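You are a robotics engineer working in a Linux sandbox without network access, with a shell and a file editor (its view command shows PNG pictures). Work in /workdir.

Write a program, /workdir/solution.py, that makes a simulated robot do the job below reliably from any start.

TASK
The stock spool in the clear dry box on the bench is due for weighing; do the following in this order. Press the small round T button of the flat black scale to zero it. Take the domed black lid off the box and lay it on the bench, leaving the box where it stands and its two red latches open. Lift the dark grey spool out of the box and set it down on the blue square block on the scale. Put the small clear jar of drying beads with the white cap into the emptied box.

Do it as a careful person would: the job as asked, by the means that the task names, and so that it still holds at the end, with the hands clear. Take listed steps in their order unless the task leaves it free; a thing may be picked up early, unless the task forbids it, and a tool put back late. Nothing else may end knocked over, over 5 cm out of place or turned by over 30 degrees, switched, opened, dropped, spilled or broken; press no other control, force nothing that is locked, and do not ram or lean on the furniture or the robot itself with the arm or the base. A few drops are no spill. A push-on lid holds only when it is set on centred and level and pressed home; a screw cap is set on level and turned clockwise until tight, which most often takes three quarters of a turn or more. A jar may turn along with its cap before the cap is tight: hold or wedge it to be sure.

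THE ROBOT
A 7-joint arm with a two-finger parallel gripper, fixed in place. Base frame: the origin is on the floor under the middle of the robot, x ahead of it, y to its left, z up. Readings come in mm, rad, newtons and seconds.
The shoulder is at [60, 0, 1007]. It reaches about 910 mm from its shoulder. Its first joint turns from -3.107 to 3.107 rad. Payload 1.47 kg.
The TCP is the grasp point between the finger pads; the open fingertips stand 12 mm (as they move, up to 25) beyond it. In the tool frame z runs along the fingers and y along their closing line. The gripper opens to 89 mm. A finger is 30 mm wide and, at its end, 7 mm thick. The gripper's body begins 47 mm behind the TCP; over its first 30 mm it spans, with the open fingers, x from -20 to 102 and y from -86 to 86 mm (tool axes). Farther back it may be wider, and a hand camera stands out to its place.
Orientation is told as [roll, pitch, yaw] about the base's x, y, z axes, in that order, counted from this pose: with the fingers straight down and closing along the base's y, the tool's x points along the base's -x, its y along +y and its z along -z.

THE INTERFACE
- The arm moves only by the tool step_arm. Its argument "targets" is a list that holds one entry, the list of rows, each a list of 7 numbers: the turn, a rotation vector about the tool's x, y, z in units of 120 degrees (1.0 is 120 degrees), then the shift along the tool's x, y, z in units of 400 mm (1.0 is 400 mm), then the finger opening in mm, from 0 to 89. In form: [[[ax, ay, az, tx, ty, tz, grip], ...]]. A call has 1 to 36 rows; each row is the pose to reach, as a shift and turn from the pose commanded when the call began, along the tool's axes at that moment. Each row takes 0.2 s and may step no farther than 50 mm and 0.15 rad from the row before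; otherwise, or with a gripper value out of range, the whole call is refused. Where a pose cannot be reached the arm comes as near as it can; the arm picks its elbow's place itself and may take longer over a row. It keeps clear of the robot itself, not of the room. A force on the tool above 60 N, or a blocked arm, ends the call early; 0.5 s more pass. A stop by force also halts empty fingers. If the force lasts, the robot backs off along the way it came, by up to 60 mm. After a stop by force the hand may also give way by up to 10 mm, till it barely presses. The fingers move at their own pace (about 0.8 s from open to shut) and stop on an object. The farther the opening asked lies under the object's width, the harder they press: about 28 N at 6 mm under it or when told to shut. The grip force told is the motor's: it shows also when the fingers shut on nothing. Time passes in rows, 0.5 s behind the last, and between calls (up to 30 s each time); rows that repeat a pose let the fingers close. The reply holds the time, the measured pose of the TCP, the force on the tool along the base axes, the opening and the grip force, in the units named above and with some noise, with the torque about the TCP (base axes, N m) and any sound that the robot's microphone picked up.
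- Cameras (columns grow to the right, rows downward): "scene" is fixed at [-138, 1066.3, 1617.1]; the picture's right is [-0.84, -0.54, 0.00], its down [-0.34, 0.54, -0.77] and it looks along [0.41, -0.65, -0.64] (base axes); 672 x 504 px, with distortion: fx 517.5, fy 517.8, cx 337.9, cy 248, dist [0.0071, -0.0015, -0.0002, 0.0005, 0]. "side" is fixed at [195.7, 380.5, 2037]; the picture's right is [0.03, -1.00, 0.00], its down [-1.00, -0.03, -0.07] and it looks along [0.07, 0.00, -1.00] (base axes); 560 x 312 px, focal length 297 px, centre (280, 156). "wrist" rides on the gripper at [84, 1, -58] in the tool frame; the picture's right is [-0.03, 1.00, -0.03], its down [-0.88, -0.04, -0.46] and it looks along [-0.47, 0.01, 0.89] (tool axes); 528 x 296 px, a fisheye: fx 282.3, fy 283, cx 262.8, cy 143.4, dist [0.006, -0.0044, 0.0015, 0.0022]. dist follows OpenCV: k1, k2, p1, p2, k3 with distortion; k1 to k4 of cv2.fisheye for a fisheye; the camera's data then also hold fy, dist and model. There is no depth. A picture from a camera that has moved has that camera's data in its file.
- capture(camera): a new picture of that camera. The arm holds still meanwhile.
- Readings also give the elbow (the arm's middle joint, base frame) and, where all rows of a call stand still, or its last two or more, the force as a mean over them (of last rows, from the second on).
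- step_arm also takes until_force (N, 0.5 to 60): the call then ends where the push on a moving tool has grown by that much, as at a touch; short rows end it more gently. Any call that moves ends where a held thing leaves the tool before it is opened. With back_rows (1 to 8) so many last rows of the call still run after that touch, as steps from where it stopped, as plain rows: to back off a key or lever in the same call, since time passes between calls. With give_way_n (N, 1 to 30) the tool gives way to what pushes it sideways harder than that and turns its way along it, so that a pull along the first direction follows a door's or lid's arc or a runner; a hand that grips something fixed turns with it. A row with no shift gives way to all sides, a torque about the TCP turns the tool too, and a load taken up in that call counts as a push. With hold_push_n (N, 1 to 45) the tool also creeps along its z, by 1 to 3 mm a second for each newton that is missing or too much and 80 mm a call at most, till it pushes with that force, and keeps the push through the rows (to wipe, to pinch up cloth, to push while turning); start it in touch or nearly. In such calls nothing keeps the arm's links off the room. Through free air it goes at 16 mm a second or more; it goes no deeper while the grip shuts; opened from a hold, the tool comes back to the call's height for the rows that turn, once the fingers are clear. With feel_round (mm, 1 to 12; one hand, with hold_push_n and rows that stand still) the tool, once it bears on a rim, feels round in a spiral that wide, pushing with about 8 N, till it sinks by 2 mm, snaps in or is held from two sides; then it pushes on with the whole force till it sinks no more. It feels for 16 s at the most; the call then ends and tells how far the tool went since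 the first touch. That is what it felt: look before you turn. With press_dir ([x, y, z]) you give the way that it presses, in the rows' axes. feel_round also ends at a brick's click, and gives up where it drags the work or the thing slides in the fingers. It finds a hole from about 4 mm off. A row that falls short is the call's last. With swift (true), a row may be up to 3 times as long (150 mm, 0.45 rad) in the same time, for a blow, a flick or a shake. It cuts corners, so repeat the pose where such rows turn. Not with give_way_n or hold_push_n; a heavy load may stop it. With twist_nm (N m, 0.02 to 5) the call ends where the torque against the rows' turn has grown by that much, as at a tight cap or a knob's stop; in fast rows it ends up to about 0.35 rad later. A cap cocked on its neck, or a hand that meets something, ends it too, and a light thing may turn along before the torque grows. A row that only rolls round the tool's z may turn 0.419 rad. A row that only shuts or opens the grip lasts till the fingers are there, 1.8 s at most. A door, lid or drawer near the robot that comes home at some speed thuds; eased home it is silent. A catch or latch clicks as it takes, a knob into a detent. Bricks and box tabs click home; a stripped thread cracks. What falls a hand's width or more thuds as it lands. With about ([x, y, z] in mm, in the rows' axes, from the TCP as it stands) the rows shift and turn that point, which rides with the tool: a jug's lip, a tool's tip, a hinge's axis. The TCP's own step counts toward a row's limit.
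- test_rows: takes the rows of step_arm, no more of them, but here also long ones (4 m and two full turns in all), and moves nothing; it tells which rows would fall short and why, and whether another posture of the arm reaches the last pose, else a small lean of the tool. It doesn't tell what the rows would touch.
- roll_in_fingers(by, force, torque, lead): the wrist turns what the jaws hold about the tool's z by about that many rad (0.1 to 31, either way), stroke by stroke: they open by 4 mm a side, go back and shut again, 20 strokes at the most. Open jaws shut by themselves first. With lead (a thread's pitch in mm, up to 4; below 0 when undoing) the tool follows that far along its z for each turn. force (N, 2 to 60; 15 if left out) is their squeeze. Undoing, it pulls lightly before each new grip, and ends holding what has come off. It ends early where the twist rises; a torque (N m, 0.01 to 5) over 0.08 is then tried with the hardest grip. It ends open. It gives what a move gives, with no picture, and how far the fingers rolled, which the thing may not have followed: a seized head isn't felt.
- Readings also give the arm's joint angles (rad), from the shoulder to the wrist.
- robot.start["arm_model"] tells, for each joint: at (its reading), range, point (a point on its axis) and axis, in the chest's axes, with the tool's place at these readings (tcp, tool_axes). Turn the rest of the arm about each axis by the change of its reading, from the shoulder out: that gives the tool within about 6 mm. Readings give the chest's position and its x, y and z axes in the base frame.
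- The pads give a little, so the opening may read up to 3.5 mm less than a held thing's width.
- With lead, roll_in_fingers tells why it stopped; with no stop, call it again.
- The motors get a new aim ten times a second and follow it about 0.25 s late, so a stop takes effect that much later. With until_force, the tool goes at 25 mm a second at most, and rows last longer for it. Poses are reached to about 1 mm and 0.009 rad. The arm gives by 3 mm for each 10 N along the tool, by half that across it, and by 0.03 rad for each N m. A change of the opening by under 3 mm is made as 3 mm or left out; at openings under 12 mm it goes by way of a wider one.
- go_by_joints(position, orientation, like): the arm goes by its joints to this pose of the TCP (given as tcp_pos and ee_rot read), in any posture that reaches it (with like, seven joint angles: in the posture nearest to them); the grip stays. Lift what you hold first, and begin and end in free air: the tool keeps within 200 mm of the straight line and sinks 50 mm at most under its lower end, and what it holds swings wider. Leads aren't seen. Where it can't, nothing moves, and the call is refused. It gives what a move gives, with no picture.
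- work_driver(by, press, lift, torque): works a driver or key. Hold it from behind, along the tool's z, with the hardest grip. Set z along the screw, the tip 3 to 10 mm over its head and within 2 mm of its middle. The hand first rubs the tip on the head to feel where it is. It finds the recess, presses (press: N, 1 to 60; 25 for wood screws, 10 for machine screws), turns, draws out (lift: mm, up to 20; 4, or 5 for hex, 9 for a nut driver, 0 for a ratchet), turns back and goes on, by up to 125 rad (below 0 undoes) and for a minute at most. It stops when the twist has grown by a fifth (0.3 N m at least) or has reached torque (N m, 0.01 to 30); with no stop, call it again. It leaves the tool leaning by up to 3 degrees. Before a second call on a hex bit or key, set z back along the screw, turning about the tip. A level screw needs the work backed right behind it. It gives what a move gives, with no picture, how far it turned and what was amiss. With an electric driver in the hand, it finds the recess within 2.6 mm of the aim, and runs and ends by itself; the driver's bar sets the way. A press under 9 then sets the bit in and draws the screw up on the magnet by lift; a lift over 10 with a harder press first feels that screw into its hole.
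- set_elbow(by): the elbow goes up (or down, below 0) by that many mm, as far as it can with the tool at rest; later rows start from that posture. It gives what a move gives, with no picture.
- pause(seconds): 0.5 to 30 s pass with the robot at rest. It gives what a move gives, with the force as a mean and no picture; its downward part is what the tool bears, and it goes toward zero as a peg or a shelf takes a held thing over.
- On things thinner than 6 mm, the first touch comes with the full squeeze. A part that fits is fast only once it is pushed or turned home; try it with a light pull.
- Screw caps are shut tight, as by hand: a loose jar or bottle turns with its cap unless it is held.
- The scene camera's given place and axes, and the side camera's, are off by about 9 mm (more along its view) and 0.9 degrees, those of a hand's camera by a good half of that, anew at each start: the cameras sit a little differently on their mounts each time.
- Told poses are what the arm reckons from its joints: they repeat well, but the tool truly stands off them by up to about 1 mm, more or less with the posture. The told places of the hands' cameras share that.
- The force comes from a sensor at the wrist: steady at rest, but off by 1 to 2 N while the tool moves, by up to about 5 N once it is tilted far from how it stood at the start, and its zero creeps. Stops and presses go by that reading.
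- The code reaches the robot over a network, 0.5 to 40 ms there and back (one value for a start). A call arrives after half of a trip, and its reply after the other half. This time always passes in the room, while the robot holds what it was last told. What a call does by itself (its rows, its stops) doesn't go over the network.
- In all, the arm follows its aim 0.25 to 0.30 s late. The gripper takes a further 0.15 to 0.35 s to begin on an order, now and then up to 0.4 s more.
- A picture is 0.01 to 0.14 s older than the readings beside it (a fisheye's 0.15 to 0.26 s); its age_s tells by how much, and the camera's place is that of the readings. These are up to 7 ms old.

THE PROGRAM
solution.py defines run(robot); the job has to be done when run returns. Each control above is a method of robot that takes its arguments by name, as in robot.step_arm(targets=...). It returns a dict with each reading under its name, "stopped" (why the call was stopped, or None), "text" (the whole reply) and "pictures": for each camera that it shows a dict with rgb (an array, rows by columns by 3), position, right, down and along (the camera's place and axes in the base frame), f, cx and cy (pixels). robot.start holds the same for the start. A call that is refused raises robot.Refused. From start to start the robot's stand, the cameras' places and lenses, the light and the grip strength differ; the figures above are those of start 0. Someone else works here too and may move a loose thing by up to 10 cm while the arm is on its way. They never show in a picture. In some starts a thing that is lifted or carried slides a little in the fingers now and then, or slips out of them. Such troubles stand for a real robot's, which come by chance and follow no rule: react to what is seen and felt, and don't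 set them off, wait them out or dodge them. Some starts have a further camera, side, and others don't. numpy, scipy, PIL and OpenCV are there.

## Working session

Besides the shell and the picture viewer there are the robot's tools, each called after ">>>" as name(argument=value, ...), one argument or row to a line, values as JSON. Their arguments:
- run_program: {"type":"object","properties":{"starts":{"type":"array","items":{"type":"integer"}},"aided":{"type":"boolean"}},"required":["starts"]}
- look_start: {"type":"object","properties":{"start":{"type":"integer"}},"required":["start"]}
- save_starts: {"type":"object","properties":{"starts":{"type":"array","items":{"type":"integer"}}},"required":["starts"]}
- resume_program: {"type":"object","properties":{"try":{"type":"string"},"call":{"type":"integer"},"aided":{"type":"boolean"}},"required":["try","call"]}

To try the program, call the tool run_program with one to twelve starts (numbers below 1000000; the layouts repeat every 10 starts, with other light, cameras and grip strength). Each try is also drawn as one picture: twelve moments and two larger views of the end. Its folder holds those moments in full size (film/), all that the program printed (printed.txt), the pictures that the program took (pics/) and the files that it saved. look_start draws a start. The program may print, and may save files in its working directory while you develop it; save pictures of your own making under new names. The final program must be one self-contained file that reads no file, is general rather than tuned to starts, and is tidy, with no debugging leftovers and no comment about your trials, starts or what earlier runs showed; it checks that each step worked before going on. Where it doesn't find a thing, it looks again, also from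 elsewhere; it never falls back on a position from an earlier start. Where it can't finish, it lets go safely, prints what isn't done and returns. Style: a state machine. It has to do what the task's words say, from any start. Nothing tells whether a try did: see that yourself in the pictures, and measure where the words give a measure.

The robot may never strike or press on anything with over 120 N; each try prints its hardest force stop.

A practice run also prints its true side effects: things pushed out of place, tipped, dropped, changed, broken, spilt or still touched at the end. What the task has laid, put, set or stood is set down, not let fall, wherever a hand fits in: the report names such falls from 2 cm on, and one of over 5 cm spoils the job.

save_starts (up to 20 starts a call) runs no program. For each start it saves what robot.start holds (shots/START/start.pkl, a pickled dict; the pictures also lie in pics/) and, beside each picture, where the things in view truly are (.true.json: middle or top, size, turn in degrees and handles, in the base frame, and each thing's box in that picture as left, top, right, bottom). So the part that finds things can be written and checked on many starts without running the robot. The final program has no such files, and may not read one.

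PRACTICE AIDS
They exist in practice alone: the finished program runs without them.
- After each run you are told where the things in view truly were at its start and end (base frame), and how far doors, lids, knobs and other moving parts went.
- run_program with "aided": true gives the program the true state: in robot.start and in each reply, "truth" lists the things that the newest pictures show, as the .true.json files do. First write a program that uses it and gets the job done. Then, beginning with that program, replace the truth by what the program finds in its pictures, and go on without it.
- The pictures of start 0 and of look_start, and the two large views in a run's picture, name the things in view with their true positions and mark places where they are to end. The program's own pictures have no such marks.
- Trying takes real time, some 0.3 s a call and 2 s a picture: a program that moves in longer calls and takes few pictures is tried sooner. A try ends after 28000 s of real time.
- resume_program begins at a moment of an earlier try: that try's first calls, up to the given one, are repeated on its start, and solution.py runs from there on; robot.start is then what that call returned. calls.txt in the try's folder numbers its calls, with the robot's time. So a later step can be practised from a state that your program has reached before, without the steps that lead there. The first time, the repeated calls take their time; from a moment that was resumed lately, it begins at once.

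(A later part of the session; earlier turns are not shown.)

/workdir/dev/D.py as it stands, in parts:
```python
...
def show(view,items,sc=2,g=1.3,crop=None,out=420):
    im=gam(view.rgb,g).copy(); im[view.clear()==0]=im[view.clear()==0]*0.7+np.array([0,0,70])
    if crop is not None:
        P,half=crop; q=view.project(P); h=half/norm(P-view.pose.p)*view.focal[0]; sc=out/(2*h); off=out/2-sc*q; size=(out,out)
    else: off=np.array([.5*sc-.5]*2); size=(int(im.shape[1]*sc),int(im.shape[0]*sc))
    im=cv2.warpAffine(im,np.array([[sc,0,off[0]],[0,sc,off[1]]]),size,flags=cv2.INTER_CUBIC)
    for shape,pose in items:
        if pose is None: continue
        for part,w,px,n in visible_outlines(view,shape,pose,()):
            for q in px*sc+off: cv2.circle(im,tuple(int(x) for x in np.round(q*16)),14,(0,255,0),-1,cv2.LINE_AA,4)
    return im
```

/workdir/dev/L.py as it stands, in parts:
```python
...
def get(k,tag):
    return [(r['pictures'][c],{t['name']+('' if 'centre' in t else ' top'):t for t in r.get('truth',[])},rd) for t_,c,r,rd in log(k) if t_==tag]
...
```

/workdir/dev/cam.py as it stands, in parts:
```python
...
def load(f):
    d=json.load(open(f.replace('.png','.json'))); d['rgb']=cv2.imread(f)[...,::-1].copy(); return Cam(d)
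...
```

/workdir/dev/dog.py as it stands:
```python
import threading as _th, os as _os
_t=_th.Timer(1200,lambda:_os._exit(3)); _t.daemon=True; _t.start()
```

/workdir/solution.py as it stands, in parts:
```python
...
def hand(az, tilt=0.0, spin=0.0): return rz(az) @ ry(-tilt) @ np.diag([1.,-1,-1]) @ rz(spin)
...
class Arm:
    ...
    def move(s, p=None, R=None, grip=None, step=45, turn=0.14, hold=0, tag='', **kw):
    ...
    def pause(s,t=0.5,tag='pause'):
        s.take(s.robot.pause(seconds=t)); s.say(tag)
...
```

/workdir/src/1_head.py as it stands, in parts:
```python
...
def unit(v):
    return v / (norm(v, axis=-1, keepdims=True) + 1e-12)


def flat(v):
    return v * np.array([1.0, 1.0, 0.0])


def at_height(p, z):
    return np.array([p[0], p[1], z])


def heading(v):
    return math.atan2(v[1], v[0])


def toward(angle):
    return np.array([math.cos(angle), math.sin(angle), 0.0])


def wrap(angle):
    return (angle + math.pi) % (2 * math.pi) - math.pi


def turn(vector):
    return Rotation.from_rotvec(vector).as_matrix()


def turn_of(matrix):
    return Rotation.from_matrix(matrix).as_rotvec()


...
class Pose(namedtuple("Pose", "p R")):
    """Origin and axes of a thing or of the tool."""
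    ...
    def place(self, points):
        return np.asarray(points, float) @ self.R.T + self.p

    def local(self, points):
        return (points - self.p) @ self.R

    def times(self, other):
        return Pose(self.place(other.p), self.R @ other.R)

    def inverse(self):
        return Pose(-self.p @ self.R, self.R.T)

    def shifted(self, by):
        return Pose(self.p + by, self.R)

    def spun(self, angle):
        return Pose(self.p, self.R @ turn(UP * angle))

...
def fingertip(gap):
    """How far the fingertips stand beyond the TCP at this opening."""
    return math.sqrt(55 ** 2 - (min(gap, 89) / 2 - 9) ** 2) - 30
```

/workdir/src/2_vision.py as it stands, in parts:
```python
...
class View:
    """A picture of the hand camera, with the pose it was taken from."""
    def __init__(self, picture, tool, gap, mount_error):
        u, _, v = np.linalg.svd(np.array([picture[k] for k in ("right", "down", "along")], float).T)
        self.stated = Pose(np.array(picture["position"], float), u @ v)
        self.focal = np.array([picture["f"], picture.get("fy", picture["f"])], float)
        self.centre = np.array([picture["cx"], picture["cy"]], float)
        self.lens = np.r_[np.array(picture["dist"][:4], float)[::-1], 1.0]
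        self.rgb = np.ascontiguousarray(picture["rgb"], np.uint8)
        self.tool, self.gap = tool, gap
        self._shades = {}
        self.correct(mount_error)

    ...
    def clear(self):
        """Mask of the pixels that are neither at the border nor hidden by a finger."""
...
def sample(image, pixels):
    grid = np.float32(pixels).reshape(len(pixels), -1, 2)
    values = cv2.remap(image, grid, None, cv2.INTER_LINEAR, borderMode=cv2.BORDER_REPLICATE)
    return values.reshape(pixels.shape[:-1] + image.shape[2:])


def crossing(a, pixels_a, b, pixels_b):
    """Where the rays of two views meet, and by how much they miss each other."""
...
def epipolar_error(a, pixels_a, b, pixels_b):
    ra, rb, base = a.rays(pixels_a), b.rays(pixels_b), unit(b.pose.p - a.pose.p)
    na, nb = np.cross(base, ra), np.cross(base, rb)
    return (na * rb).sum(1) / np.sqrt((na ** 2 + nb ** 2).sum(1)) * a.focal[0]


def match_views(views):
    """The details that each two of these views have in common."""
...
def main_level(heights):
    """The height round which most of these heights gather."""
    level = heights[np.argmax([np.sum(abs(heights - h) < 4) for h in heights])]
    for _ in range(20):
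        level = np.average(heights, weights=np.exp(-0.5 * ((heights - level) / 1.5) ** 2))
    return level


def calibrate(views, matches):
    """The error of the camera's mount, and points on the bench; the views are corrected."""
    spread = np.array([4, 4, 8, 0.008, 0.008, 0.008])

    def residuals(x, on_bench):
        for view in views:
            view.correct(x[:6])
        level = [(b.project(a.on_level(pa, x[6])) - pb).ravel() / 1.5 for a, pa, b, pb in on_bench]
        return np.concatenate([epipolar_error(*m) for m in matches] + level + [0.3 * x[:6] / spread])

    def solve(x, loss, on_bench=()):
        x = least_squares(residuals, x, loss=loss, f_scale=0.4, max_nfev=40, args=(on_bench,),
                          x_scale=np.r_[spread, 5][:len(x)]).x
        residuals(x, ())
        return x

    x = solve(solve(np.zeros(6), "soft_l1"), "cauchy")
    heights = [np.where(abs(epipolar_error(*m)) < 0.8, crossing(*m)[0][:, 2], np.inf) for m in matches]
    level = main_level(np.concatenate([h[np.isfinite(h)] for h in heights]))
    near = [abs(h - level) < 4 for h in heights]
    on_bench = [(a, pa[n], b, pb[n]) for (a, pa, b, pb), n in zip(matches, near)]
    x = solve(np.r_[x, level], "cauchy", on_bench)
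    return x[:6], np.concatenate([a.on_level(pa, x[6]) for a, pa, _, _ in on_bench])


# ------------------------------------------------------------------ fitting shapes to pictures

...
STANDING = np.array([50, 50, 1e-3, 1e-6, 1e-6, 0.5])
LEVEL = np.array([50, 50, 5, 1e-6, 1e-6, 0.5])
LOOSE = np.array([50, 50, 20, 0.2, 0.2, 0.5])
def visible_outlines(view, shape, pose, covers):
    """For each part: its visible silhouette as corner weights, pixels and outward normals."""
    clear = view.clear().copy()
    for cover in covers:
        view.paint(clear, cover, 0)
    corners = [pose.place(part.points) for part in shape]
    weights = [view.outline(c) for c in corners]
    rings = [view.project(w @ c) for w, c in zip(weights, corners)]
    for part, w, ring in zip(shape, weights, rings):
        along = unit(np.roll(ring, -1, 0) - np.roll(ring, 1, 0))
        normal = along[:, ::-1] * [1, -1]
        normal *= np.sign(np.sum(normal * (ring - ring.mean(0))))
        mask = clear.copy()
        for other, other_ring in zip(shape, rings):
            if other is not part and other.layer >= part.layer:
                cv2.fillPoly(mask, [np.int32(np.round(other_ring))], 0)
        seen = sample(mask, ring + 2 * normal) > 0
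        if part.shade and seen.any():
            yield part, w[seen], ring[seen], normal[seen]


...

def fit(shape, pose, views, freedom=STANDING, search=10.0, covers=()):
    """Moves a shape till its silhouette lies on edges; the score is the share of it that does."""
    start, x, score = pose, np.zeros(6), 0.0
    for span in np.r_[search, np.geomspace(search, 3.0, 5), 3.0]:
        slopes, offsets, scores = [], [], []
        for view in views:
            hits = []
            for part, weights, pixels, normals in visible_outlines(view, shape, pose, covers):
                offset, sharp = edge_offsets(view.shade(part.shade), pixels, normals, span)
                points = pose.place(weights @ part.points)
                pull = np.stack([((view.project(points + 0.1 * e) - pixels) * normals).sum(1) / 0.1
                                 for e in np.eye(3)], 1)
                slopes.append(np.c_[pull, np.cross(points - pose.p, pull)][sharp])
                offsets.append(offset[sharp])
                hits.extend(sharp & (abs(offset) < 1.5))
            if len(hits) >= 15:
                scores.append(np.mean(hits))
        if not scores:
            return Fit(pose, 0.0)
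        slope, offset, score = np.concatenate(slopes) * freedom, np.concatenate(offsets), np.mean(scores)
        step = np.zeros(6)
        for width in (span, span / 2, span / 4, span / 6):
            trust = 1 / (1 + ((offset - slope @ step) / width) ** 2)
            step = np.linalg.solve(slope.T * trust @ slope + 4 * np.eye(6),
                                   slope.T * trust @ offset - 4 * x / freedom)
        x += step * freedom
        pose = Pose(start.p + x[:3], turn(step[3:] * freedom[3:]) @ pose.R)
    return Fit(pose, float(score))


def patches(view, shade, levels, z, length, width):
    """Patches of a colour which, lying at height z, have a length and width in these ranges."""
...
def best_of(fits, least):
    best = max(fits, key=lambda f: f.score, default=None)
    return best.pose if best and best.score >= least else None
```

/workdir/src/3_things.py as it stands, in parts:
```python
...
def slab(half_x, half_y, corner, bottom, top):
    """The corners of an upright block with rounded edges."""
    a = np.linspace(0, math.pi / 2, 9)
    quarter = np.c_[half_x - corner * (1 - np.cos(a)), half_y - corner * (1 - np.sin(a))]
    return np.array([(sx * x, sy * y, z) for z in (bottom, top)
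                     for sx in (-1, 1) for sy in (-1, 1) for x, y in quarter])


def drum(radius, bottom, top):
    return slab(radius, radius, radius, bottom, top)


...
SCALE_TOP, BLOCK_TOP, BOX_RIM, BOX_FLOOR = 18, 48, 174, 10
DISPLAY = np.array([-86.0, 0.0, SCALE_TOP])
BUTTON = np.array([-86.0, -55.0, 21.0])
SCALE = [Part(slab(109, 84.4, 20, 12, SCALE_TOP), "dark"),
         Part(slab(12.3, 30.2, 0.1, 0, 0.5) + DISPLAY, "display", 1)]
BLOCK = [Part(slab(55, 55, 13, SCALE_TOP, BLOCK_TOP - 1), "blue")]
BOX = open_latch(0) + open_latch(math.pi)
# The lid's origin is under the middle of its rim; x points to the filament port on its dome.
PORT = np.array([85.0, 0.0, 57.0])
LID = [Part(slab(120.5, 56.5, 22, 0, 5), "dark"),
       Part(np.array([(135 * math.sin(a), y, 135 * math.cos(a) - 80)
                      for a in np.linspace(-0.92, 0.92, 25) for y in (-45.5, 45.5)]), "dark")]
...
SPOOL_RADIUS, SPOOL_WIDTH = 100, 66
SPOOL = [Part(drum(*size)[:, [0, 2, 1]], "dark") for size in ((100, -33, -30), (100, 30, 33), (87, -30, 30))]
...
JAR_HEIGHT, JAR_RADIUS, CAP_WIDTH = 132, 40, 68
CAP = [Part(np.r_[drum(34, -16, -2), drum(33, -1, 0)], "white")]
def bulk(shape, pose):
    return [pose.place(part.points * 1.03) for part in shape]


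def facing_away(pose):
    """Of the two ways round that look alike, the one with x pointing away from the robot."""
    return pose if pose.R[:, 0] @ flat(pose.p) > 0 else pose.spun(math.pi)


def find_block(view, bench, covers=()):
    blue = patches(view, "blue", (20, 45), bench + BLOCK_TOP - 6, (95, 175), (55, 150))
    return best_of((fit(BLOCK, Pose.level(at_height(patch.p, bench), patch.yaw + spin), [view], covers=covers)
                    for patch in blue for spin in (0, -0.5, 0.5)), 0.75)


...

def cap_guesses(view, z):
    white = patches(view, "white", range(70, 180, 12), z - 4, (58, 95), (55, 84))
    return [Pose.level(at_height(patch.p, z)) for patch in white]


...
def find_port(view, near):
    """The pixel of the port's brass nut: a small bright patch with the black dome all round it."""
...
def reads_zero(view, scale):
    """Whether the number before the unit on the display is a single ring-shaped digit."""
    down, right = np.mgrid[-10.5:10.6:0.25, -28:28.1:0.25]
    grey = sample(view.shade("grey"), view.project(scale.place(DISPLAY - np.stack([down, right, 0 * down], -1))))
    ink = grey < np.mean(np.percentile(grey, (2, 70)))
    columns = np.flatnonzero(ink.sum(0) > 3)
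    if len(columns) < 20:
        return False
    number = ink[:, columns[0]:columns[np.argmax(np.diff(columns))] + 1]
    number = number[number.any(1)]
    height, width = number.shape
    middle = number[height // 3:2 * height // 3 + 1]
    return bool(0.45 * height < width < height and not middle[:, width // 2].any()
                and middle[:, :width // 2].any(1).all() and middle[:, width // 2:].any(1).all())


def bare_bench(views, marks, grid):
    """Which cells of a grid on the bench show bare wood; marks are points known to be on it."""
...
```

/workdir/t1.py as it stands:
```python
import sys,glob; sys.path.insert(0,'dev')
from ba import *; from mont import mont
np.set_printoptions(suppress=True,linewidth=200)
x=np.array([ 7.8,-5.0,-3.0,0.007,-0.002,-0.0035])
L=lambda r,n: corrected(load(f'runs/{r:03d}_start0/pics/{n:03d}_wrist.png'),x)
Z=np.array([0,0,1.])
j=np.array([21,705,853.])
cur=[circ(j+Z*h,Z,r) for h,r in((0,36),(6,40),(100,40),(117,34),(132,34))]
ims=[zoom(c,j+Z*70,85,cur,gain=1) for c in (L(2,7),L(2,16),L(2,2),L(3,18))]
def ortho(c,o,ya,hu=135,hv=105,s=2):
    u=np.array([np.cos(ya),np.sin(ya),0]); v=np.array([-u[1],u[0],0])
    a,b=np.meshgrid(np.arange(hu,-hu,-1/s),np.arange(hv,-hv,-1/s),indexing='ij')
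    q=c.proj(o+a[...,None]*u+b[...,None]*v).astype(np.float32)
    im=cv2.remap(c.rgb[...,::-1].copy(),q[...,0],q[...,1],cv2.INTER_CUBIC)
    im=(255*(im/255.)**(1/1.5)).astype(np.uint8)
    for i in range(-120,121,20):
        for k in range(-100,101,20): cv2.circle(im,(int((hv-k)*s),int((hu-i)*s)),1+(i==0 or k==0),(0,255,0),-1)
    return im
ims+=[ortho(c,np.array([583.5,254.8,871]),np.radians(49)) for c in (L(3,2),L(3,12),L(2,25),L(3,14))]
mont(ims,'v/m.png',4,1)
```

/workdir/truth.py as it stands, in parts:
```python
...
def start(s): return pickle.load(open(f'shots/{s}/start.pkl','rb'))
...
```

View /workdir/v/m.png

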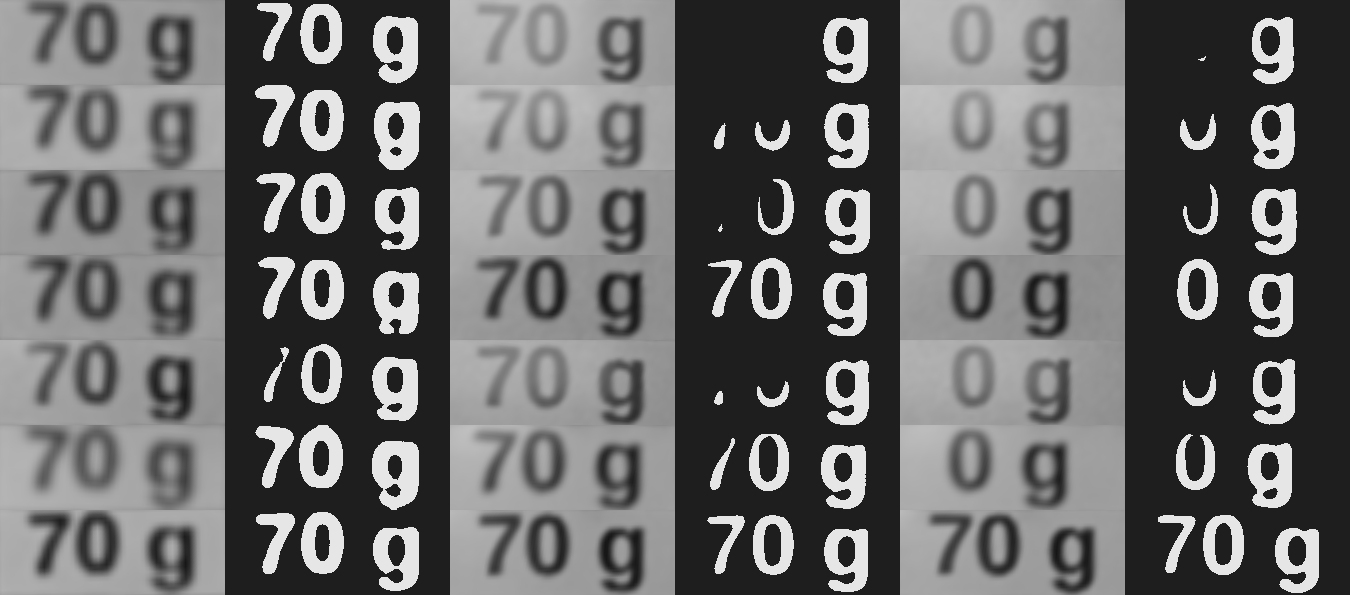

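```bash
cd /workdir; python3 - <<'E'
s=open('src/3_things.py').read()
s=s.replace('''    ink = grey < np.mean(np.percentile(grey, (2, 70)))
''','''    depth = cv2.morphologyEx(grey, cv2.MORPH_BLACKHAT, np.ones((61, 61)))
    ink = depth > np.maximum(0.55 * cv2.dilate(depth, np.ones((25, 31))), 0.2 * depth.max())
''')
s=s.replace("PORT = np.array([85.0, 0.0, 57.0])","PORT = np.array([83.0, 0.0, 57.0])")
s=s.replace('''def cap_guesses(''','''def find_lid(view, bench, guesses=()):
    guesses = list(guesses)
    for z in (bench, bench + BOX_RIM):
        dark = patches(view, "dark", (-95, -70), z + 20, (200, 300), (95, 165))
        guesses += [Pose.level(at_height(patch.p, z), patch.yaw) for patch in dark]
    return best_of((fit(LID, fit(LID, guess, [view], LEVEL, 20).pose, [view], LOOSE) for guess in guesses), 0.7)


def find_spool(view, z, guesses=()):
    """The spool standing on its rims, with its axle near height z."""
    dark = patches(view, "dark", (-95, -70), z + 45, (150, 260), (55, 135))
    guesses = list(guesses) + [Pose.level(at_height(patch.p, z), patch.yaw) for patch in dark]
    return best_of((fit(SPOOL, facing_away(guess), [view], LEVEL, 16) for guess in guesses), 0.75)


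def cap_guesses(''')
s=s.replace("return [Pose.level(at_height(patch.p, z)) for patch in white]","return [Pose.level(at_height(patch.p, z), heading(patch.p)) for patch in white]")
open('src/3_things.py','w').write(s)
s=open('src/2_vision.py').read()
s=s.replace('''        mask = clear.copy()
        for other, other_ring in zip(shape, rings):
            if other is not part and other.layer >= part.layer:
                cv2.fillPoly(mask, [np.int32(np.round(other_ring))], 0)
        seen = sample(mask, ring + 2 * normal) > 0
        if part.shade and seen.any():
            yield part, w[seen], ring[seen], normal[seen]
''','''        mask = np.ones_like(clear)
        for other, other_ring in zip(shape, rings):
            if other is not part and other.layer >= part.layer:
                cv2.fillPoly(mask, [np.int32(np.round(other_ring))], 0)
        outer = sample(mask, ring + 2 * normal) > 0
        seen = outer & (sample(clear, ring + 2 * normal) > 0)
        yield part, w[seen], ring[seen], normal[seen], outer.sum()
''')
s=s.replace('"""For each part: its visible silhouette as corner weights, pixels and outward normals."""','"""For each part: its silhouette in sight (corner weights, pixels, normals), and its full length."""')
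s=s.replace('''            hits = []
            for part, weights, pixels, normals in visible_outlines(view, shape, pose, covers):
''','''            hits, whole = [], 0
            for part, weights, pixels, normals, length in visible_outlines(view, shape, pose, covers):
                whole += length
                if not len(pixels):
                    continue
''')
s=s.replace("scores.append(np.mean(hits))","scores.append(sum(hits) / max(len(hits), in_sight * whole))")
s=s.replace("search=10.0, covers=()):","search=10.0, covers=(), in_sight=0.6):")
s=s.replace('''    heights = [np.where(abs(epipolar_error(*m)) < 0.8, crossing(*m)[0][:, 2], np.inf) for m in matches]
    level = main_level(np.concatenate([h[np.isfinite(h)] for h in heights]))
''','''    heights = [np.where(abs(epipolar_error(*m)) < 0.8, crossing(*m)[0][:, 2], 0) for m in matches]
    level = main_level(np.concatenate([h[h > 400] for h in heights]))
''')
open('src/2_vision.py','w').write(s)
s=open('dev/D.py').read().replace("for part,w,px,n in visible","for part,w,px,n,_ in visible"); open('dev/D.py','w').write(s)
E
cat > src/4_arm.py <<'E'

# ------------------------------------------------------------------ the arm

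SHOULDER = np.array([60.0, 0.0, 1007.0])
EASY_REACH = 630
HAND_POINTS = np.array([(x, y, z) for z, xs, half in (
    (-20, (-15, 15), 68), (-47, (-20, 20), 82), (-77, (-25, 25), 75), (-50, (60, 105), 25),
    (-110, (-42, 0, 42), 42), (-160, (-45, 0, 45), 45), (-210, (-50, 0, 50), 50), (-260, (-50, 0, 50), 50))
    for x in xs for y in np.linspace(-half, half, 7)], float)


class Trouble(Exception):
    """A step did not go as it should."""


class Slipped(Trouble):
    """The held thing is no longer in the fingers."""


def bearing(p):
    return heading(p - SHOULDER)


def stretch(tool):
    """How far the wrist is from the shoulder with the tool in this pose."""
    d = tool.local(SHOULDER) + [0, 0, 247]
    return math.hypot(d[2], norm(d[:2]) - 76)


def within_reach(tool):
    """The pose, drawn toward the robot as far as it has to be."""
    poses = [tool.shifted(-toward(bearing(tool.p)) * d) for d in range(0, 300, 4)]
    return next((pose for pose in poses if stretch(pose) <= EASY_REACH), poses[-1])


def tips_at(point, axes, gap):
    """The tool pose that has the fingertips at this point."""
    return Pose(point - axes[:, 2] * fingertip(gap), axes)


class Arm:
    """Moves in the base frame, and keeps track of what the fingers hold."""

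    def __init__(self, robot):
        self.robot = robot
        self.load = self.load_width = None
        self.read(robot.start)
        self.grip = min(89.0, round(self.gap))

    def read(self, reply):
        axes = Rotation.from_euler("xyz", reply["ee_rot"]).as_matrix() @ np.diag([-1.0, 1.0, -1.0])
        self.tool = Pose(np.array(reply["tcp_pos"], float), axes)
        self.gap = reply["finger_gap"]
        if self.load and ("left the tool" in (reply["stopped"] or "") or self.gap < self.load_width - 6):
            self.load = None
            raise Slipped("it slipped out of the fingers")

    def wait(self, seconds):
        self.read(self.robot.pause(seconds=seconds))

    def go(self, goal, grip=None, step=40.0, hold=0, touch=None):
        """A straight move.  With touch, it ends at that force and tells whether it did."""
        self.grip = self.grip if grip is None else grip
        options = {"until_force": float(touch)} if touch else {}
        for _ in range(12):
            shift, spin = self.tool.local(goal.p), turn_of(self.tool.R.T @ goal.R)
            count = max(1, math.ceil(norm(shift) / step), math.ceil(norm(spin) / min(0.14, step / 220)))
            shares = np.minimum(np.arange(1, count + hold + 1) / count, 1)[:36]
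            rows = np.c_[np.outer(shares, np.r_[spin / (120 * DEG), shift / 400]), 0 * shares + self.grip]
            reply = self.robot.step_arm(targets=[rows.tolist()], **options)
            self.read(reply)
            if reply["stopped"] and not touch:
                raise Trouble("the arm was stopped: " + reply["stopped"])
            if reply["stopped"]:
                return True
            if any("out of reach" in key for key in reply) and norm(goal.p - self.tool.p) > 8:
                raise Trouble("a pose was out of reach")
            if count + hold <= 36:
                break
        return False

    def settle(self, goal):
        """Takes up what a long move left over, and lets the camera's picture catch up."""
        self.go(goal, step=10, hold=1)

    def swing_to(self, goal, grip=None, step=40.0):
        """A move that goes round the robot rather than past it."""
        begin, arc = self.tool, wrap(bearing(goal.p) - bearing(self.tool.p))
        undo = turn(-UP * arc)
        legs = math.ceil(abs(arc) / (45 * DEG))
        for share in np.arange(1, legs) / max(legs, 1):
            p = (1 - share) * (begin.p - SHOULDER) + share * undo @ (goal.p - SHOULDER)
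            axes = begin.R @ turn(share * turn_of(begin.R.T @ undo @ goal.R))
            self.go(Pose.level(SHOULDER, share * arc).times(Pose(p, axes)), grip, step)
        self.go(goal, grip, step)

    def rise(self, z):
        """Straight up to this height, then nearer to the robot if the reach runs out."""
        for height in (min(z, self.tool.p[2] + 60), z):
            if height > self.tool.p[2] + 10:
                self.go(within_reach(Pose(at_height(self.tool.p, height), self.tool.R)), step=25)

    def take(self, thing, width):
        """Shuts the fingers on a thing at that pose, and checks that they hold its width."""
        opening = self.grip
        self.go(self.tool, grip=max(0, width - 16), hold=3)
        if abs(self.gap - width) > 5:
            self.go(self.tool, grip=opening, hold=2)
            raise Trouble("the fingers did not shut on it")
        self.load, self.load_width = self.tool.inverse().times(thing), self.gap

    def release(self):
        self.load = None
        self.go(self.tool, grip=min(89, self.load_width + 13), hold=3)
        self.go(self.tool.shifted(UP * 30), step=8)

    def held(self):
        return self.tool.times(self.load)

    def holding_at(self, pose):
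        """The tool pose that has the held thing at this pose."""
        return pose.times(self.load.inverse())

    def carry(self, pose, step=20.0, touch=None):
        return self.go(self.holding_at(pose), step=step, touch=touch)

    def lower(self, pose, force, slack):
        """Lowers the held thing till it rests; true if that is at most slack above this pose."""
        below = pose.shifted(-UP * (8 + 0.3 * force))
        for extra in (0, 1, 2):
            if not self.carry(below, step=2.5, touch=force + extra):
                return False
            if self.held().p[2] < pose.p[2] + slack:
                return True
        return False

E
cat > src/5_job.py <<'E'

# ------------------------------------------------------------------ the bench

Thing = namedtuple("Thing", "name find top distance")
THE_SCALE = Thing("scale", find_scale, SCALE_TOP, 330)
THE_BOX = Thing("box", find_box, BOX_RIM, 240)
THE_JAR = Thing("jar", find_jar, JAR_HEIGHT, 240)
CRUISE = 285


class Bench:
    """What is known of the bench and the things on it, and the ways of looking at them."""

    def __init__(self, robot, arm):
        self.robot, self.arm = robot, arm
        self.mount_error = np.zeros(6)
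        self.camera = arm.tool.inverse().times(self.view_of(robot.start).pose)
        scene = robot.start["pictures"]["scene"]
        eye, along = np.array(scene["position"], float), np.array(scene["along"], float)
        self.bearing = bearing(eye + along * (SHOULDER[2] - 150 - eye[2]) / min(along[2], -0.1))
        self.z = self.marks = None
        self.views, self.where = [], {}

    def view_of(self, reply):
        return View(reply["pictures"]["wrist"], self.arm.tool, self.arm.gap, self.mount_error)

    def look(self):
        return self.view_of(self.robot.capture(camera="wrist"))

    def travel(self, goal, grip=None):
        """Takes the empty hand over everything on the bench to this pose."""
        arm = self.arm
        if self.z is not None and norm(flat(goal.p - arm.tool.p)) > 120:
            arm.rise(self.z + CRUISE)
            if goal.p[2] < self.z + CRUISE - 30:
                arm.swing_to(within_reach(Pose(at_height(goal.p, self.z + CRUISE), goal.R)), grip)
        arm.swing_to(goal, grip)
        arm.settle(goal)

    def overview(self, azimuth, distance=440, lean=38 * DEG):
        self.travel(Pose(SHOULDER + toward(azimuth) * distance + UP * 275, hand(azimuth, lean)), 89)
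        return self.look()

    def look_at(self, point, distance, azimuth, slant=3 * DEG):
        """A view of a point, slanting from the vertical by at least that much."""
        azimuth = bearing(point) + np.clip(wrap(azimuth - bearing(point)), -75 * DEG, 75 * DEG)
        for extra in range(0, 26, 5):
            axes = hand(azimuth, self.camera.tilt + slant + extra * DEG)
            goal = Pose(point - axes @ self.camera.place([0, 0, distance]), axes)
            if stretch(goal) <= EASY_REACH or abs(slant) > 15 * DEG:
                break
        self.travel(within_reach(goal), 89)
        return self.look()

    def survey(self):
        """Calibrates the camera, finds the bench's height and sees roughly where things are."""
        side = 1 if wrap(bearing(self.arm.tool.p) - self.bearing) > 0 else -1
        views = [self.overview(self.bearing + side * k * 20 * DEG) for k in (2, 1, 0, -1, -2)]
        matches = match_views(views)
        if sum(len(m[1]) for m in matches) < 60:
            self.bearing += 90 * DEG
            raise Trouble("the bench was not found")
        middle = np.median(calibrate(views, matches)[1], axis=0)
        self.bearing = bearing(middle)
        middle = at_height(SHOULDER + toward(self.bearing) * 590, middle[2])
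        for azimuth, slant in ((-70, 22), (-45, -22), (45, -22), (75, 22)):
            views.append(self.look_at(middle, 440, self.bearing + side * azimuth * DEG, slant * DEG))
        self.mount_error, self.marks = calibrate(views, match_views(views))
        if len(self.marks) < 60:
            raise Trouble("the bench's height is not certain")
        self.z, self.views = self.marks[0, 2], views
        for thing in (THE_SCALE, THE_BOX, THE_JAR):
            self.where[thing.name] = self.agreed([thing.find(view, self.z) for view in views])

    @staticmethod
    def agreed(poses):
        """The pose that most of these sightings share, if two of them do."""
        poses = [pose for pose in poses if pose]
        votes = [sum(norm(a.p - b.p) < 10 for b in poses) for a in poses]
        return poses[int(np.argmax(votes))] if poses and max(votes) > 1 else None

    def search(self, thing, first):
        """Looks along the bench for a thing, beginning in this direction."""
        sightings = []
        for offset, distance, lean in ((0, 440, 38), (12, 520, 45), (-12, 520, 45), (30, 440, 38), (50, 440, 38),
                                       (70, 440, 38), (-30, 440, 38), (-50, 440, 38), (-70, 440, 38)):
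            sightings.append(thing.find(self.overview(first + offset * DEG, distance, lean * DEG), self.z))
            if self.agreed(sightings):
                return self.agreed(sightings)
        raise Trouble(f"the {thing.name} was not found")

    def locate(self, thing):
        """A thing's pose from a fresh view straight above it, and that view."""
        guess = self.where.get(thing.name) or self.search(thing, self.bearing)
        for attempt in range(4):
            view = self.look_at(at_height(guess.p, self.z + thing.top), thing.distance,
                                guess.yaw, (3 + 3 * attempt) * DEG)
            found = thing.find(view, self.z)
            self.where[thing.name] = found or self.search(thing, bearing(guess.p))
            if found and norm(found.p - guess.p) < 25:
                return found, view
            guess = self.where[thing.name]
        raise Trouble(f"the {thing.name} was not seen clearly")

    def confirm(self, shape, pose, freedom=STANDING, covers=()):
        """A last look from close by: the pose made exact, provided that the thing is still there."""
        found = fit(shape, pose, [self.look()], freedom, 12, covers, in_sight=0.25)
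        if found.score < 0.55 or norm(flat(found.pose.p - pose.p)) > 10:
            raise Trouble("it is no longer where it was seen")
        return found.pose

    def obstacles(self, but=None):
        """Pose, half length, half width and top of what stands on the bench."""
        sizes = (("box", 120, 67, 176), ("box", 26, 98, 198), ("scale", 110, 85, BLOCK_TOP),
                 ("lid", 121, 62, 58), ("spool", 100, 35, 100), ("jar", 42, 42, 0))
        return [(self.where[name], *size) for name, *size in sizes if name != but and self.where.get(name)]

    def clearance(self, points, but=None):
        """How far each of these points is from the nearest thing on the bench."""
        gaps = []
        for pose, half_x, half_y, top in self.obstacles(but):
            q = Pose.level(pose.p, pose.yaw).local(points)
            outside = np.stack([abs(q[..., 0]) - half_x, abs(q[..., 1]) - half_y, q[..., 2] - top], -1)
            gaps.append(norm(np.maximum(outside, 0), axis=-1))
        return np.min(gaps, axis=0)

    def awkwardness(self, tool, but):
        """Near zero for a tool pose that is in reach, clear of things and easy on the wrist."""
        points = tool.place(HAND_POINTS)
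        room = min(self.clearance(points, but).min(), points[:, 2].min() - self.z)
        twist = abs(wrap(heading(tool.R[:, 1]) + math.pi / 2 - bearing(tool.p)))
        return (2 * max(0, stretch(tool) - EASY_REACH) + 5 * max(0, 12 - room)
                + twist + 100 * max(0, twist - 110 * DEG))

    def free_spot(self, name, half_x, half_y, yaw, near):
        """A place on bare bench near a point, with room for the hand, for a thing of this size."""
        cell, frame = 5, Pose.level(at_height(near, self.z), yaw)
        x, y = np.mgrid[-550:551:cell, -550:551:cell]
        grid = frame.place(np.stack([x, y, 0 * x], -1))
        feet = [pose.place(slab(a, b, 1, 0, 0)) for pose, a, b, _ in self.obstacles()]
        known = frame.local(np.concatenate([self.marks] + feet))[:, 1::-1]
        top = cv2.fillConvexPoly(np.zeros(x.shape, np.uint8), cv2.convexHull(np.int32((known + 550) / cell)), 1)
        gaps = self.clearance(grid, name)

        def share(cells, margin):
            size = [2 * math.ceil((half + margin) / cell) + 1 for half in (half_y, half_x)]
            return cv2.blur(cells.astype(np.float32), size)

        cost = (2e4 * share(top == 0, 0) + 2e4 * share(gaps < 15, 0) + 800 * share(gaps < 70, 0)
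                + 5e3 * share(~bare_bench(self.views, self.marks, grid) & (top > 0), 12)
                + 0.3 * np.hypot(x, y) + 3 * np.maximum(0, norm(flat(grid - SHOULDER), axis=-1) - 640))
        return Pose(grid.reshape(-1, 3)[np.argmin(cost)], frame.R)


# ------------------------------------------------------------------ the job

class State(Enum):
    SURVEY = auto()
    PRESS_TARE = auto()
    CHECK_ZERO = auto()
    FIND_LID = auto()
    GRIP_LID = auto()
    LAY_LID = auto()
    FIND_SPOOL = auto()
    GRIP_SPOOL = auto()
    SET_SPOOL = auto()
    FIND_JAR = auto()
    GRIP_JAR = auto()
    STAGE_JAR = auto()
    STOW_JAR = auto()
    DONE = auto()


STEPS = ((State.CHECK_ZERO, "zeroing the scale"), (State.LAY_LID, "laying the lid on the bench"),
         (State.SET_SPOOL, "setting the spool on the block"), (State.STOW_JAR, "putting the jar into the box"))
MOST_VISITS = 6
TARE_FORCES = (9, 14, 20, 28, 36, 45)
JAR_LEAN = 21 * DEG


class Job:
    """One method for each state; it gives the next state.

    The FIND states look where a thing is.  They lead on to the next step once it is where it belongs,
    so they serve as the check after it was put down and as the way back after it slipped.
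    """

    def __init__(self, robot):
        self.arm = Arm(robot)
        self.bench = Bench(robot, self.arm)
        self.where = self.bench.where
        self.presses = 0
        self.taken_from = None

    def survey(self):
        self.bench.survey()
        return State.PRESS_TARE

    # -- the scale

    def press_tare(self):
        arm, bench = self.arm, self.bench
        scale, _ = bench.locate(THE_SCALE)
        button = scale.place(BUTTON)
        axes = min((hand(bearing(button), lean * DEG) for lean in (0, 15, 30)),
                   key=lambda a: max(EASY_REACH, stretch(tips_at(button + UP * 60, a, 0))))
        above = tips_at(button + UP * 60, axes, 0)
        bench.travel(above, grip=0)
        scale = self.where["scale"] = bench.confirm(SCALE, scale)
        touching = tips_at(scale.place(BUTTON), axes, 0)
        force = TARE_FORCES[self.presses]
        arm.go(touching.shifted(UP * 12), step=12)
        pressed = arm.go(touching.shifted(-UP * (6 + 0.35 * force)), step=1.5, touch=force)
        arm.go(above, step=20, hold=1)
        if not pressed:
            raise Trouble("the button was not felt")
        self.presses += 1
        return State.CHECK_ZERO

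    def check_zero(self):
        scale = self.where["scale"]
        for elsewhere in (False, True):
            self.arm.wait(2.5)
            view = self.bench.look_at(scale.place(DISPLAY), 230, scale.yaw) if elsewhere else self.bench.look()
            if reads_zero(view, fit(SCALE, scale, [view]).pose):
                return State.FIND_LID
        return State.PRESS_TARE

    # -- the lid

    def find_lid(self):
        bench = self.bench
        lid = None
        if self.where.get("lid"):
            last = self.where["lid"]
            view = bench.look_at(at_height(last.p, bench.z + 30), 400, facing_away(last).yaw)
            lid = find_lid(view, bench.z, [last])
        if lid is None or lid.p[2] > bench.z + 100:
            box, view = bench.locate(THE_BOX)
            lid = find_lid(view, bench.z, [box.shifted(UP * BOX_RIM)])
        if lid is None:
            raise Trouble("the lid was not found")
        self.where["lid"] = lid = facing_away(lid)
        laid = lid.p[2] < bench.z + 15 and bench.clearance(lid.place(LID[0].points), "lid").min() > 0
        return State.FIND_SPOOL if laid else State.GRIP_LID

    def grip_lid(self):
        """The dome is too wide for the jaws, so the lid is taken by its filament port."""
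        arm, bench = self.arm, self.bench
        for lid in (self.where["lid"], self.where["lid"].spun(math.pi)):
            port = lid.place(PORT)
            grips = [lid.times(tips_at(PORT + 4 * toward(a * DEG) - 6.5 * UP, hand(a * DEG, 55 * DEG), 13))
                     for a in (70, -70, 110, -110)]
            grip = min(grips, key=lambda g: bench.awkwardness(g, "lid"))
            above = grip.shifted(UP * 40)
            sights = []
            for pose in (above.shifted(UP * 15 - 75 * unit(flat(grip.R[:, 2]))), above):
                bench.travel(pose, grip=24)
                view = bench.look()
                sights += [view, find_port(view, port)]
            if sights[1] is not None and sights[3] is not None:
                break
        else:
            raise Trouble("the lid's port was not seen")
        seen, miss = crossing(*sights)
        if miss > 3 or abs(seen[2] - port[2]) > 20:
            raise Trouble("the lid moved")
        lid, grip = lid.shifted(seen - port), grip.shifted(seen - port)
        self.close_in(grip, UP * 22, slack=4)
        self.take(lid, 13)
        arm.carry(lid.shifted(UP * 12), step=1.5)
        return State.LAY_LID

    def lay_lid(self):
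        arm, bench = self.arm, self.bench
        lid, box = arm.held(), self.where["box"]
        spot = bench.free_spot("lid", 120, 62, box.yaw, box.p)
        spot = spot if spot.R[:, 0] @ lid.R[:, 0] > 0 else spot.spun(math.pi)
        height = bench.z + 245
        arm.carry(Pose.level(at_height(lid.p, height), lid.yaw), step=10)
        arm.carry(Pose(at_height(spot.p, height), spot.R))
        arm.carry(spot.shifted(UP * 60))
        if not arm.lower(spot, 3, slack=12):
            raise Trouble("the lid did not come to rest on the bench")
        self.put_down("lid")
        return State.FIND_LID

    # -- the spool

    def find_spool(self):
        bench = self.bench
        last = self.where.get("spool")
        if last and norm(flat(last.p - self.where["scale"].p)) < 150:
            z = bench.z + BLOCK_TOP + SPOOL_RADIUS
            aside = bench.look_at(at_height(last.p, z - 50), 370, bearing(last.p) + 75 * DEG, 28 * DEG)
            spool = find_spool(bench.look_at(at_height(last.p, z), 300, last.yaw), z, [last])
            if spool:
                self.where["spool"] = spool
                block = fit(BLOCK, self.where["block"], [aside], covers=bulk(SPOOL, spool), in_sight=0.2)
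                if block.score > 0.5 and norm(flat(spool.p - block.pose.p)) < 35:
                    return State.FIND_JAR
                return State.GRIP_SPOOL
        box, view = bench.locate(THE_BOX)
        z = bench.z + 8 + SPOOL_RADIUS
        spool = find_spool(view, z, [Pose(at_height(box.p, z), box.R)])
        if spool is None:
            raise Trouble("the spool was not found")
        self.where["spool"] = Pose(at_height(spool.p, z), spool.R)
        return State.GRIP_SPOOL

    def grip_spool(self):
        """By its two faces, with the fingertips just above the box's rim."""
        hold = tips_at(np.array([8.0, 0.0, 76.0]), hand(0, 34 * DEG), SPOOL_WIDTH)
        self.bench.travel(self.where["spool"].times(hold).shifted(UP * 45), grip=82)
        spool = self.where["spool"] = self.bench.confirm(SPOOL, self.where["spool"])
        self.close_in(spool.times(hold), UP * 35, slack=6)
        self.take(spool, SPOOL_WIDTH)
        self.arm.carry(spool.shifted(UP * 20), step=3)
        return State.SET_SPOOL

    def set_spool(self):
        arm, bench = self.arm, self.bench
        height = bench.z + 212 + SPOOL_RADIUS
        spool = Pose.level(at_height(arm.held().p, height), arm.held().yaw)
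        arm.carry(spool, step=12)
        middle = at_height(self.where["scale"].place([35, 0, 0]), height)
        side = spool.R[:, 1] * np.sign(spool.R[:, 1] @ (self.where["box"].p - middle))
        for offset in (230, 330, 120):
            arm.go(within_reach(arm.holding_at(Pose(middle + side * offset, spool.R))), step=20, hold=3)
            block = find_block(bench.look(), bench.z, bulk(SPOOL, arm.held()))
            if block and norm(flat(block.p - middle)) < 150:
                break
        else:
            raise Trouble("the blue block was not found")
        self.where["block"] = block
        spot = Pose(at_height(block.p, bench.z + BLOCK_TOP + SPOOL_RADIUS), spool.R)
        arm.carry(spot.shifted(UP * 80))
        arm.carry(spot.shifted(UP * 30), step=12)
        if not arm.lower(spot, 10, slack=25):
            raise Trouble("the spool did not come to rest on the block")
        self.put_down("spool")
        return State.FIND_SPOOL

    # -- the jar

    def find_jar(self):
        bench = self.bench
        box, view = bench.locate(THE_BOX)
        jar = best_of((fit(CAP, guess, [view], LOOSE, 6)
                       for guess in cap_guesses(view, bench.z + BOX_FLOOR + JAR_HEIGHT)), 0.75)
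        if jar and np.all(abs(box.local(jar.p)) < (100, 30, BOX_RIM)):
            return State.DONE
        bench.locate(THE_JAR)
        return State.GRIP_JAR

    def grip_jar(self):
        """By its cap.  Only a hand that leans little fits into the box with it."""
        bench = self.bench
        jar = Pose.level(self.where["jar"].p, bearing(self.where["jar"].p))
        holds = [(lean, tips_at(3 * toward(a * DEG) - 16 * UP, hand(a * DEG, lean), CAP_WIDTH))
                 for lean in (JAR_LEAN, 35 * DEG, 50 * DEG, 62 * DEG) for a in range(-90, 91, 15)]
        lean, hold = min(holds, key=lambda h: 20 * h[0] + bench.awkwardness(jar.times(h[1]), "jar"))
        back = -jar.times(hold).R[:, 2]
        bench.travel(jar.times(hold).shifted(back * 50), grip=86)
        jar = self.where["jar"] = Pose(bench.confirm(CAP, jar).p, jar.R)
        self.close_in(jar.times(hold), back * 35, slack=4)
        self.take(jar, CAP_WIDTH)
        self.arm.go(within_reach(self.arm.tool.shifted(UP * 25)), step=5)
        return State.STOW_JAR if lean == JAR_LEAN else State.STAGE_JAR

    def stage_jar(self):
        """Stands the jar where it can be taken with the grip that fits into the box."""
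        arm, bench = self.arm, self.bench
        spot = bench.free_spot("jar", 70, 70, arm.held().yaw, arm.held().p).shifted(UP * JAR_HEIGHT)
        arm.carry(spot.shifted(UP * 30))
        if not arm.lower(spot, 4, slack=18):
            raise Trouble("the jar did not come to rest on the bench")
        self.put_down("jar")
        return State.FIND_JAR

    def stow_jar(self):
        """The jar goes in with its foot tipped forward, so that its round edge leads it between the walls."""
        arm, bench = self.arm, self.bench
        box = self.where["box"]

        def jar_at(along, foot, tip):
            grip_yaw = heading(arm.load.inverse().R[:, 1]) + math.pi / 2
            axes = turn([0, -tip * DEG, 0]) @ turn(UP * (math.pi / 2 - grip_yaw))
            return box.times(Pose(np.array([along, 0, foot]) + axes[:, 2] * JAR_HEIGHT, axes))

        jar = arm.held()
        side = np.clip(box.local(jar.p)[1], -150, 150)
        if abs(side) > 40:
            arm.go(within_reach(arm.holding_at(Pose(box.place([-50, side, 210 + JAR_HEIGHT]), jar.R))), step=15)
            arm.carry(jar_at(-40, 225, 16))
        arm.carry(jar_at(-10, 200, 16), step=10)
        arm.settle(arm.holding_at(jar_at(-10, 200, 16)))
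        view = bench.look()
        jar = fit(CAP, arm.held(), [view], STANDING, 20, in_sight=0.25)
        arm.load = arm.tool.inverse().times(Pose(jar.pose.p, arm.held().R))
        body = [arm.held().place(drum(JAR_RADIUS + 3, -JAR_HEIGHT, 0))]
        box = self.where["box"] = bench.confirm(BOX, box, STANDING * [1, 1, 1, 1, 1, 0.003], body)
        arm.carry(jar_at(-10, 195, 16), step=5)
        if arm.carry(jar_at(-10, 150, 16), step=3, touch=4):
            raise Trouble("the jar caught on the box's rim")
        arm.carry(jar_at(0, 60, 0), step=5, touch=4)
        if not arm.lower(jar_at(0, BOX_FLOOR, 0), 4, slack=18):
            raise Trouble("the jar did not reach the box's floor")
        self.put_down("jar")
        return State.FIND_JAR

    # -- shared by the steps

    def close_in(self, grip, away, slack):
        """The last stretch to a grip, by feel."""
        self.arm.go(grip.shifted(away), step=8)
        for force in (3, 4.5):
            if not self.arm.go(grip, step=3, touch=force) or norm(self.arm.tool.p - grip.p) < slack:
                return
        self.arm.go(grip.shifted(away), step=8)
        raise Trouble("the fingers met something on their way in")

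    def take(self, thing, width):
        self.arm.take(thing, width)
        self.taken_from = thing

    def put_down(self, name):
        self.where[name] = self.arm.held()
        self.arm.release()
        self.arm.rise(self.bench.z + CRUISE)

    def after_trouble(self, state):
        """A carry is tried again while the thing is held; else the thing is looked for anew."""
        if self.arm.load:
            return {State.GRIP_LID: State.LAY_LID, State.GRIP_SPOOL: State.SET_SPOOL,
                    State.GRIP_JAR: State.STAGE_JAR}.get(state, state)
        finders = (State.FIND_JAR, State.FIND_SPOOL, State.FIND_LID)
        return next((finder for finder in finders if finder.value <= state.value), state)

    def withdraw(self):
        if self.bench.z is not None:
            self.arm.rise(self.bench.z + CRUISE + 30)


def run(robot):
    job = Job(robot)
    state, visits, reason = State.SURVEY, Counter(), "its check kept failing"
    while state is not State.DONE and visits[state] < MOST_VISITS:
        visits[state] += 1
        try:
            state = getattr(job, state.name.lower())()
        except (Trouble, robot.Refused) as trouble:
            reason = str(trouble)
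            state = job.after_trouble(state)
    job.withdraw()
    undone = [text for last, text in STEPS if last.value >= state.value]
    if undone:
        print(f"Not done: {', '.join(undone)} ({reason}).")
E
cat > dev/wrap.py <<'E'

# ---- dev wrapper: logging only
import pickle as _pk, traceback as _tb
_run=run; _L=[]; _T={}; _OUT=[]; _S=['']; _J=[]
def _say(*a): _OUT.append(' '.join(str(x) for x in a))
_NAMES={'lid':'rear dry box lid','spool':'filament spool','jar':'desiccant jar','box':'rear dry box','block':'weighing riser','scale':'kitchen scale','latch':'rear dry box left latch'}
class _Rob:
    def __init__(s,r): s._r=r; s.start=r.start; s.Refused=r.Refused; s.n=0; s.last=r.start; s.prev={}
    def __getattr__(s,k):
        def f(**kw):
            r=getattr(s._r,k)(**kw); s.n+=1
            for t in r.get('truth') or []: _T[t['name']+('' if 'centre' in t else ' top')]=t
            if k=='capture': _L.append((_S[0]+':%d'%s.n,kw['camera'],r,s.last)); _say('  ',s.n,'look')
            elif 'tcp_pos' in r:
                s.last=r; ex=''; a=_J[0].arm
                tool=Pose(np.array(r['tcp_pos']),Rotation.from_euler('xyz',r['ee_rot']).as_matrix()@np.diag([-1.,1,-1]))
                for n,full in _NAMES.items():
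                    t=_T.get(full)
                    if not t: continue
                    c=np.array(t['centre']); key=np.r_[c,t.get('tilt',0)]
                    if a.load and n in _S[0]: ex+=f" [{n} in hand {np.round(tool.local(c))} tilt {t['tilt']}]"
                    elif n in s.prev and norm(key-s.prev[n])>1.9: ex+=f" <{n} moved {key[:3]-s.prev[n][:3]} tilt {key[3]}>"
                    elif n in s.prev: continue
                    s.prev[n]=key
                _say('  ',s.n,r['t'],np.round(r['tcp_pos']).astype(int),'st',round(stretch(tool)),'F',r['wrist_force'],'g',r['finger_gap'],'u%g'%kw['until_force'] if 'until_force' in kw else '',(r['stopped'] or '')[11:50],r.get('heard',''),'OUT OF REACH' if any('out of reach' in x for x in r) else '',ex)
            return r
        return f
def _wrapstate(name):
    g=getattr(Job,name)
    def f(self):
        _J[:]=[self]; _S[0]=name; _say('STATE',name)
        try: return g(self)
        except Exception as e: _say('TROUBLE',name,repr(e)); raise
    setattr(Job,name,f)
for _s in [x.name.lower() for x in State][:-1]+['withdraw']: _wrapstate(_s)
def run(robot):
    try: _run(_Rob(robot))
    except Exception: _say('CRASH',_tb.format_exc())
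    finally:
        b=_J[0].bench
        _pk.dump(_L,open('log.pkl','wb')); _pk.dump((b.mount_error,b.marks),open('cal.pkl','wb')); open('trace.txt','w').write('\n'.join(_OUT)+'\n')
        print(' | '.join(x[:110] for x in _OUT if x.startswith(('TROUBLE','CRASH'))) or 'smooth')
E
cat > mk.sh <<'E'
#!/bin/bash
cd /workdir
if [ "$1" = final ]; then cat src/*.py > solution.py; else cat dev/dog.py src/*.py dev/wrap.py $1 > solution.py; fi
python3 -m py_compile solution.py && wc -l solution.py
E
chmod +x mk.sh; ./mk.sh; python3 -W ignore dev/t1.py
```

```text
1169 solution.py
 1  | .1231-.1. | .-111-.1- | 22-..2.110 | 22.....12- [False, False, False] [ 0.9 -1.5  0. ] 1.4
 2  | .112.X.1. | .011.1.1. | 01-..-.000 | 23.....111 [False, False, True] [ 0.6 -0.4  0. ] 1.1
 3  | 3344...3. | .43--..3- | 34-..-.221 | 31....X122 [False, False, True] [-0.9  2.4  0. ] 1.3
 4  | 2211.1.1. | -231--.0- | 11-....1 | 10.....1 [False, False, True] [ 0.6 -0.3  0. ] 1.0
 5  | .111...1. | .110-..1. | 11-..-.111 | 11.....000 [False, False, True] [-0.6  0.4  0. ] 1.2
 6  | 4112.2.1. | 2101.-.1- | 01..-..011 | 11.....111 [False, False, True] [0.1 0.2 0. ] 1.5
 7  | .112.1X0. | .111.1.1- | 01-....1 | 12-....2 [False, False, True] [0.1 0.1 0. ] 1.2
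 8  | 3111.2.1. | 2231.-.1- | 0-.....111 | 24.....211 [False, False, True] [1.3 0.1 0. ] 1.4
 9  | -011.-.1. | -112--.0- | 11-....1XX | 02.....111 [False, False, True] [0.5 0.5 0. ] 1.3
10  | 1121.X.1. | -111-..1- | 11...-.111 | 14.....111 [False, False, False] [-0.9 -0.1  0. ] 1.2
11  | .1012..1. | .-111-.1. | 11...-.111 | 12.....111 [False, False, True] [-0.7 -0.4  0. ] 1.5
```

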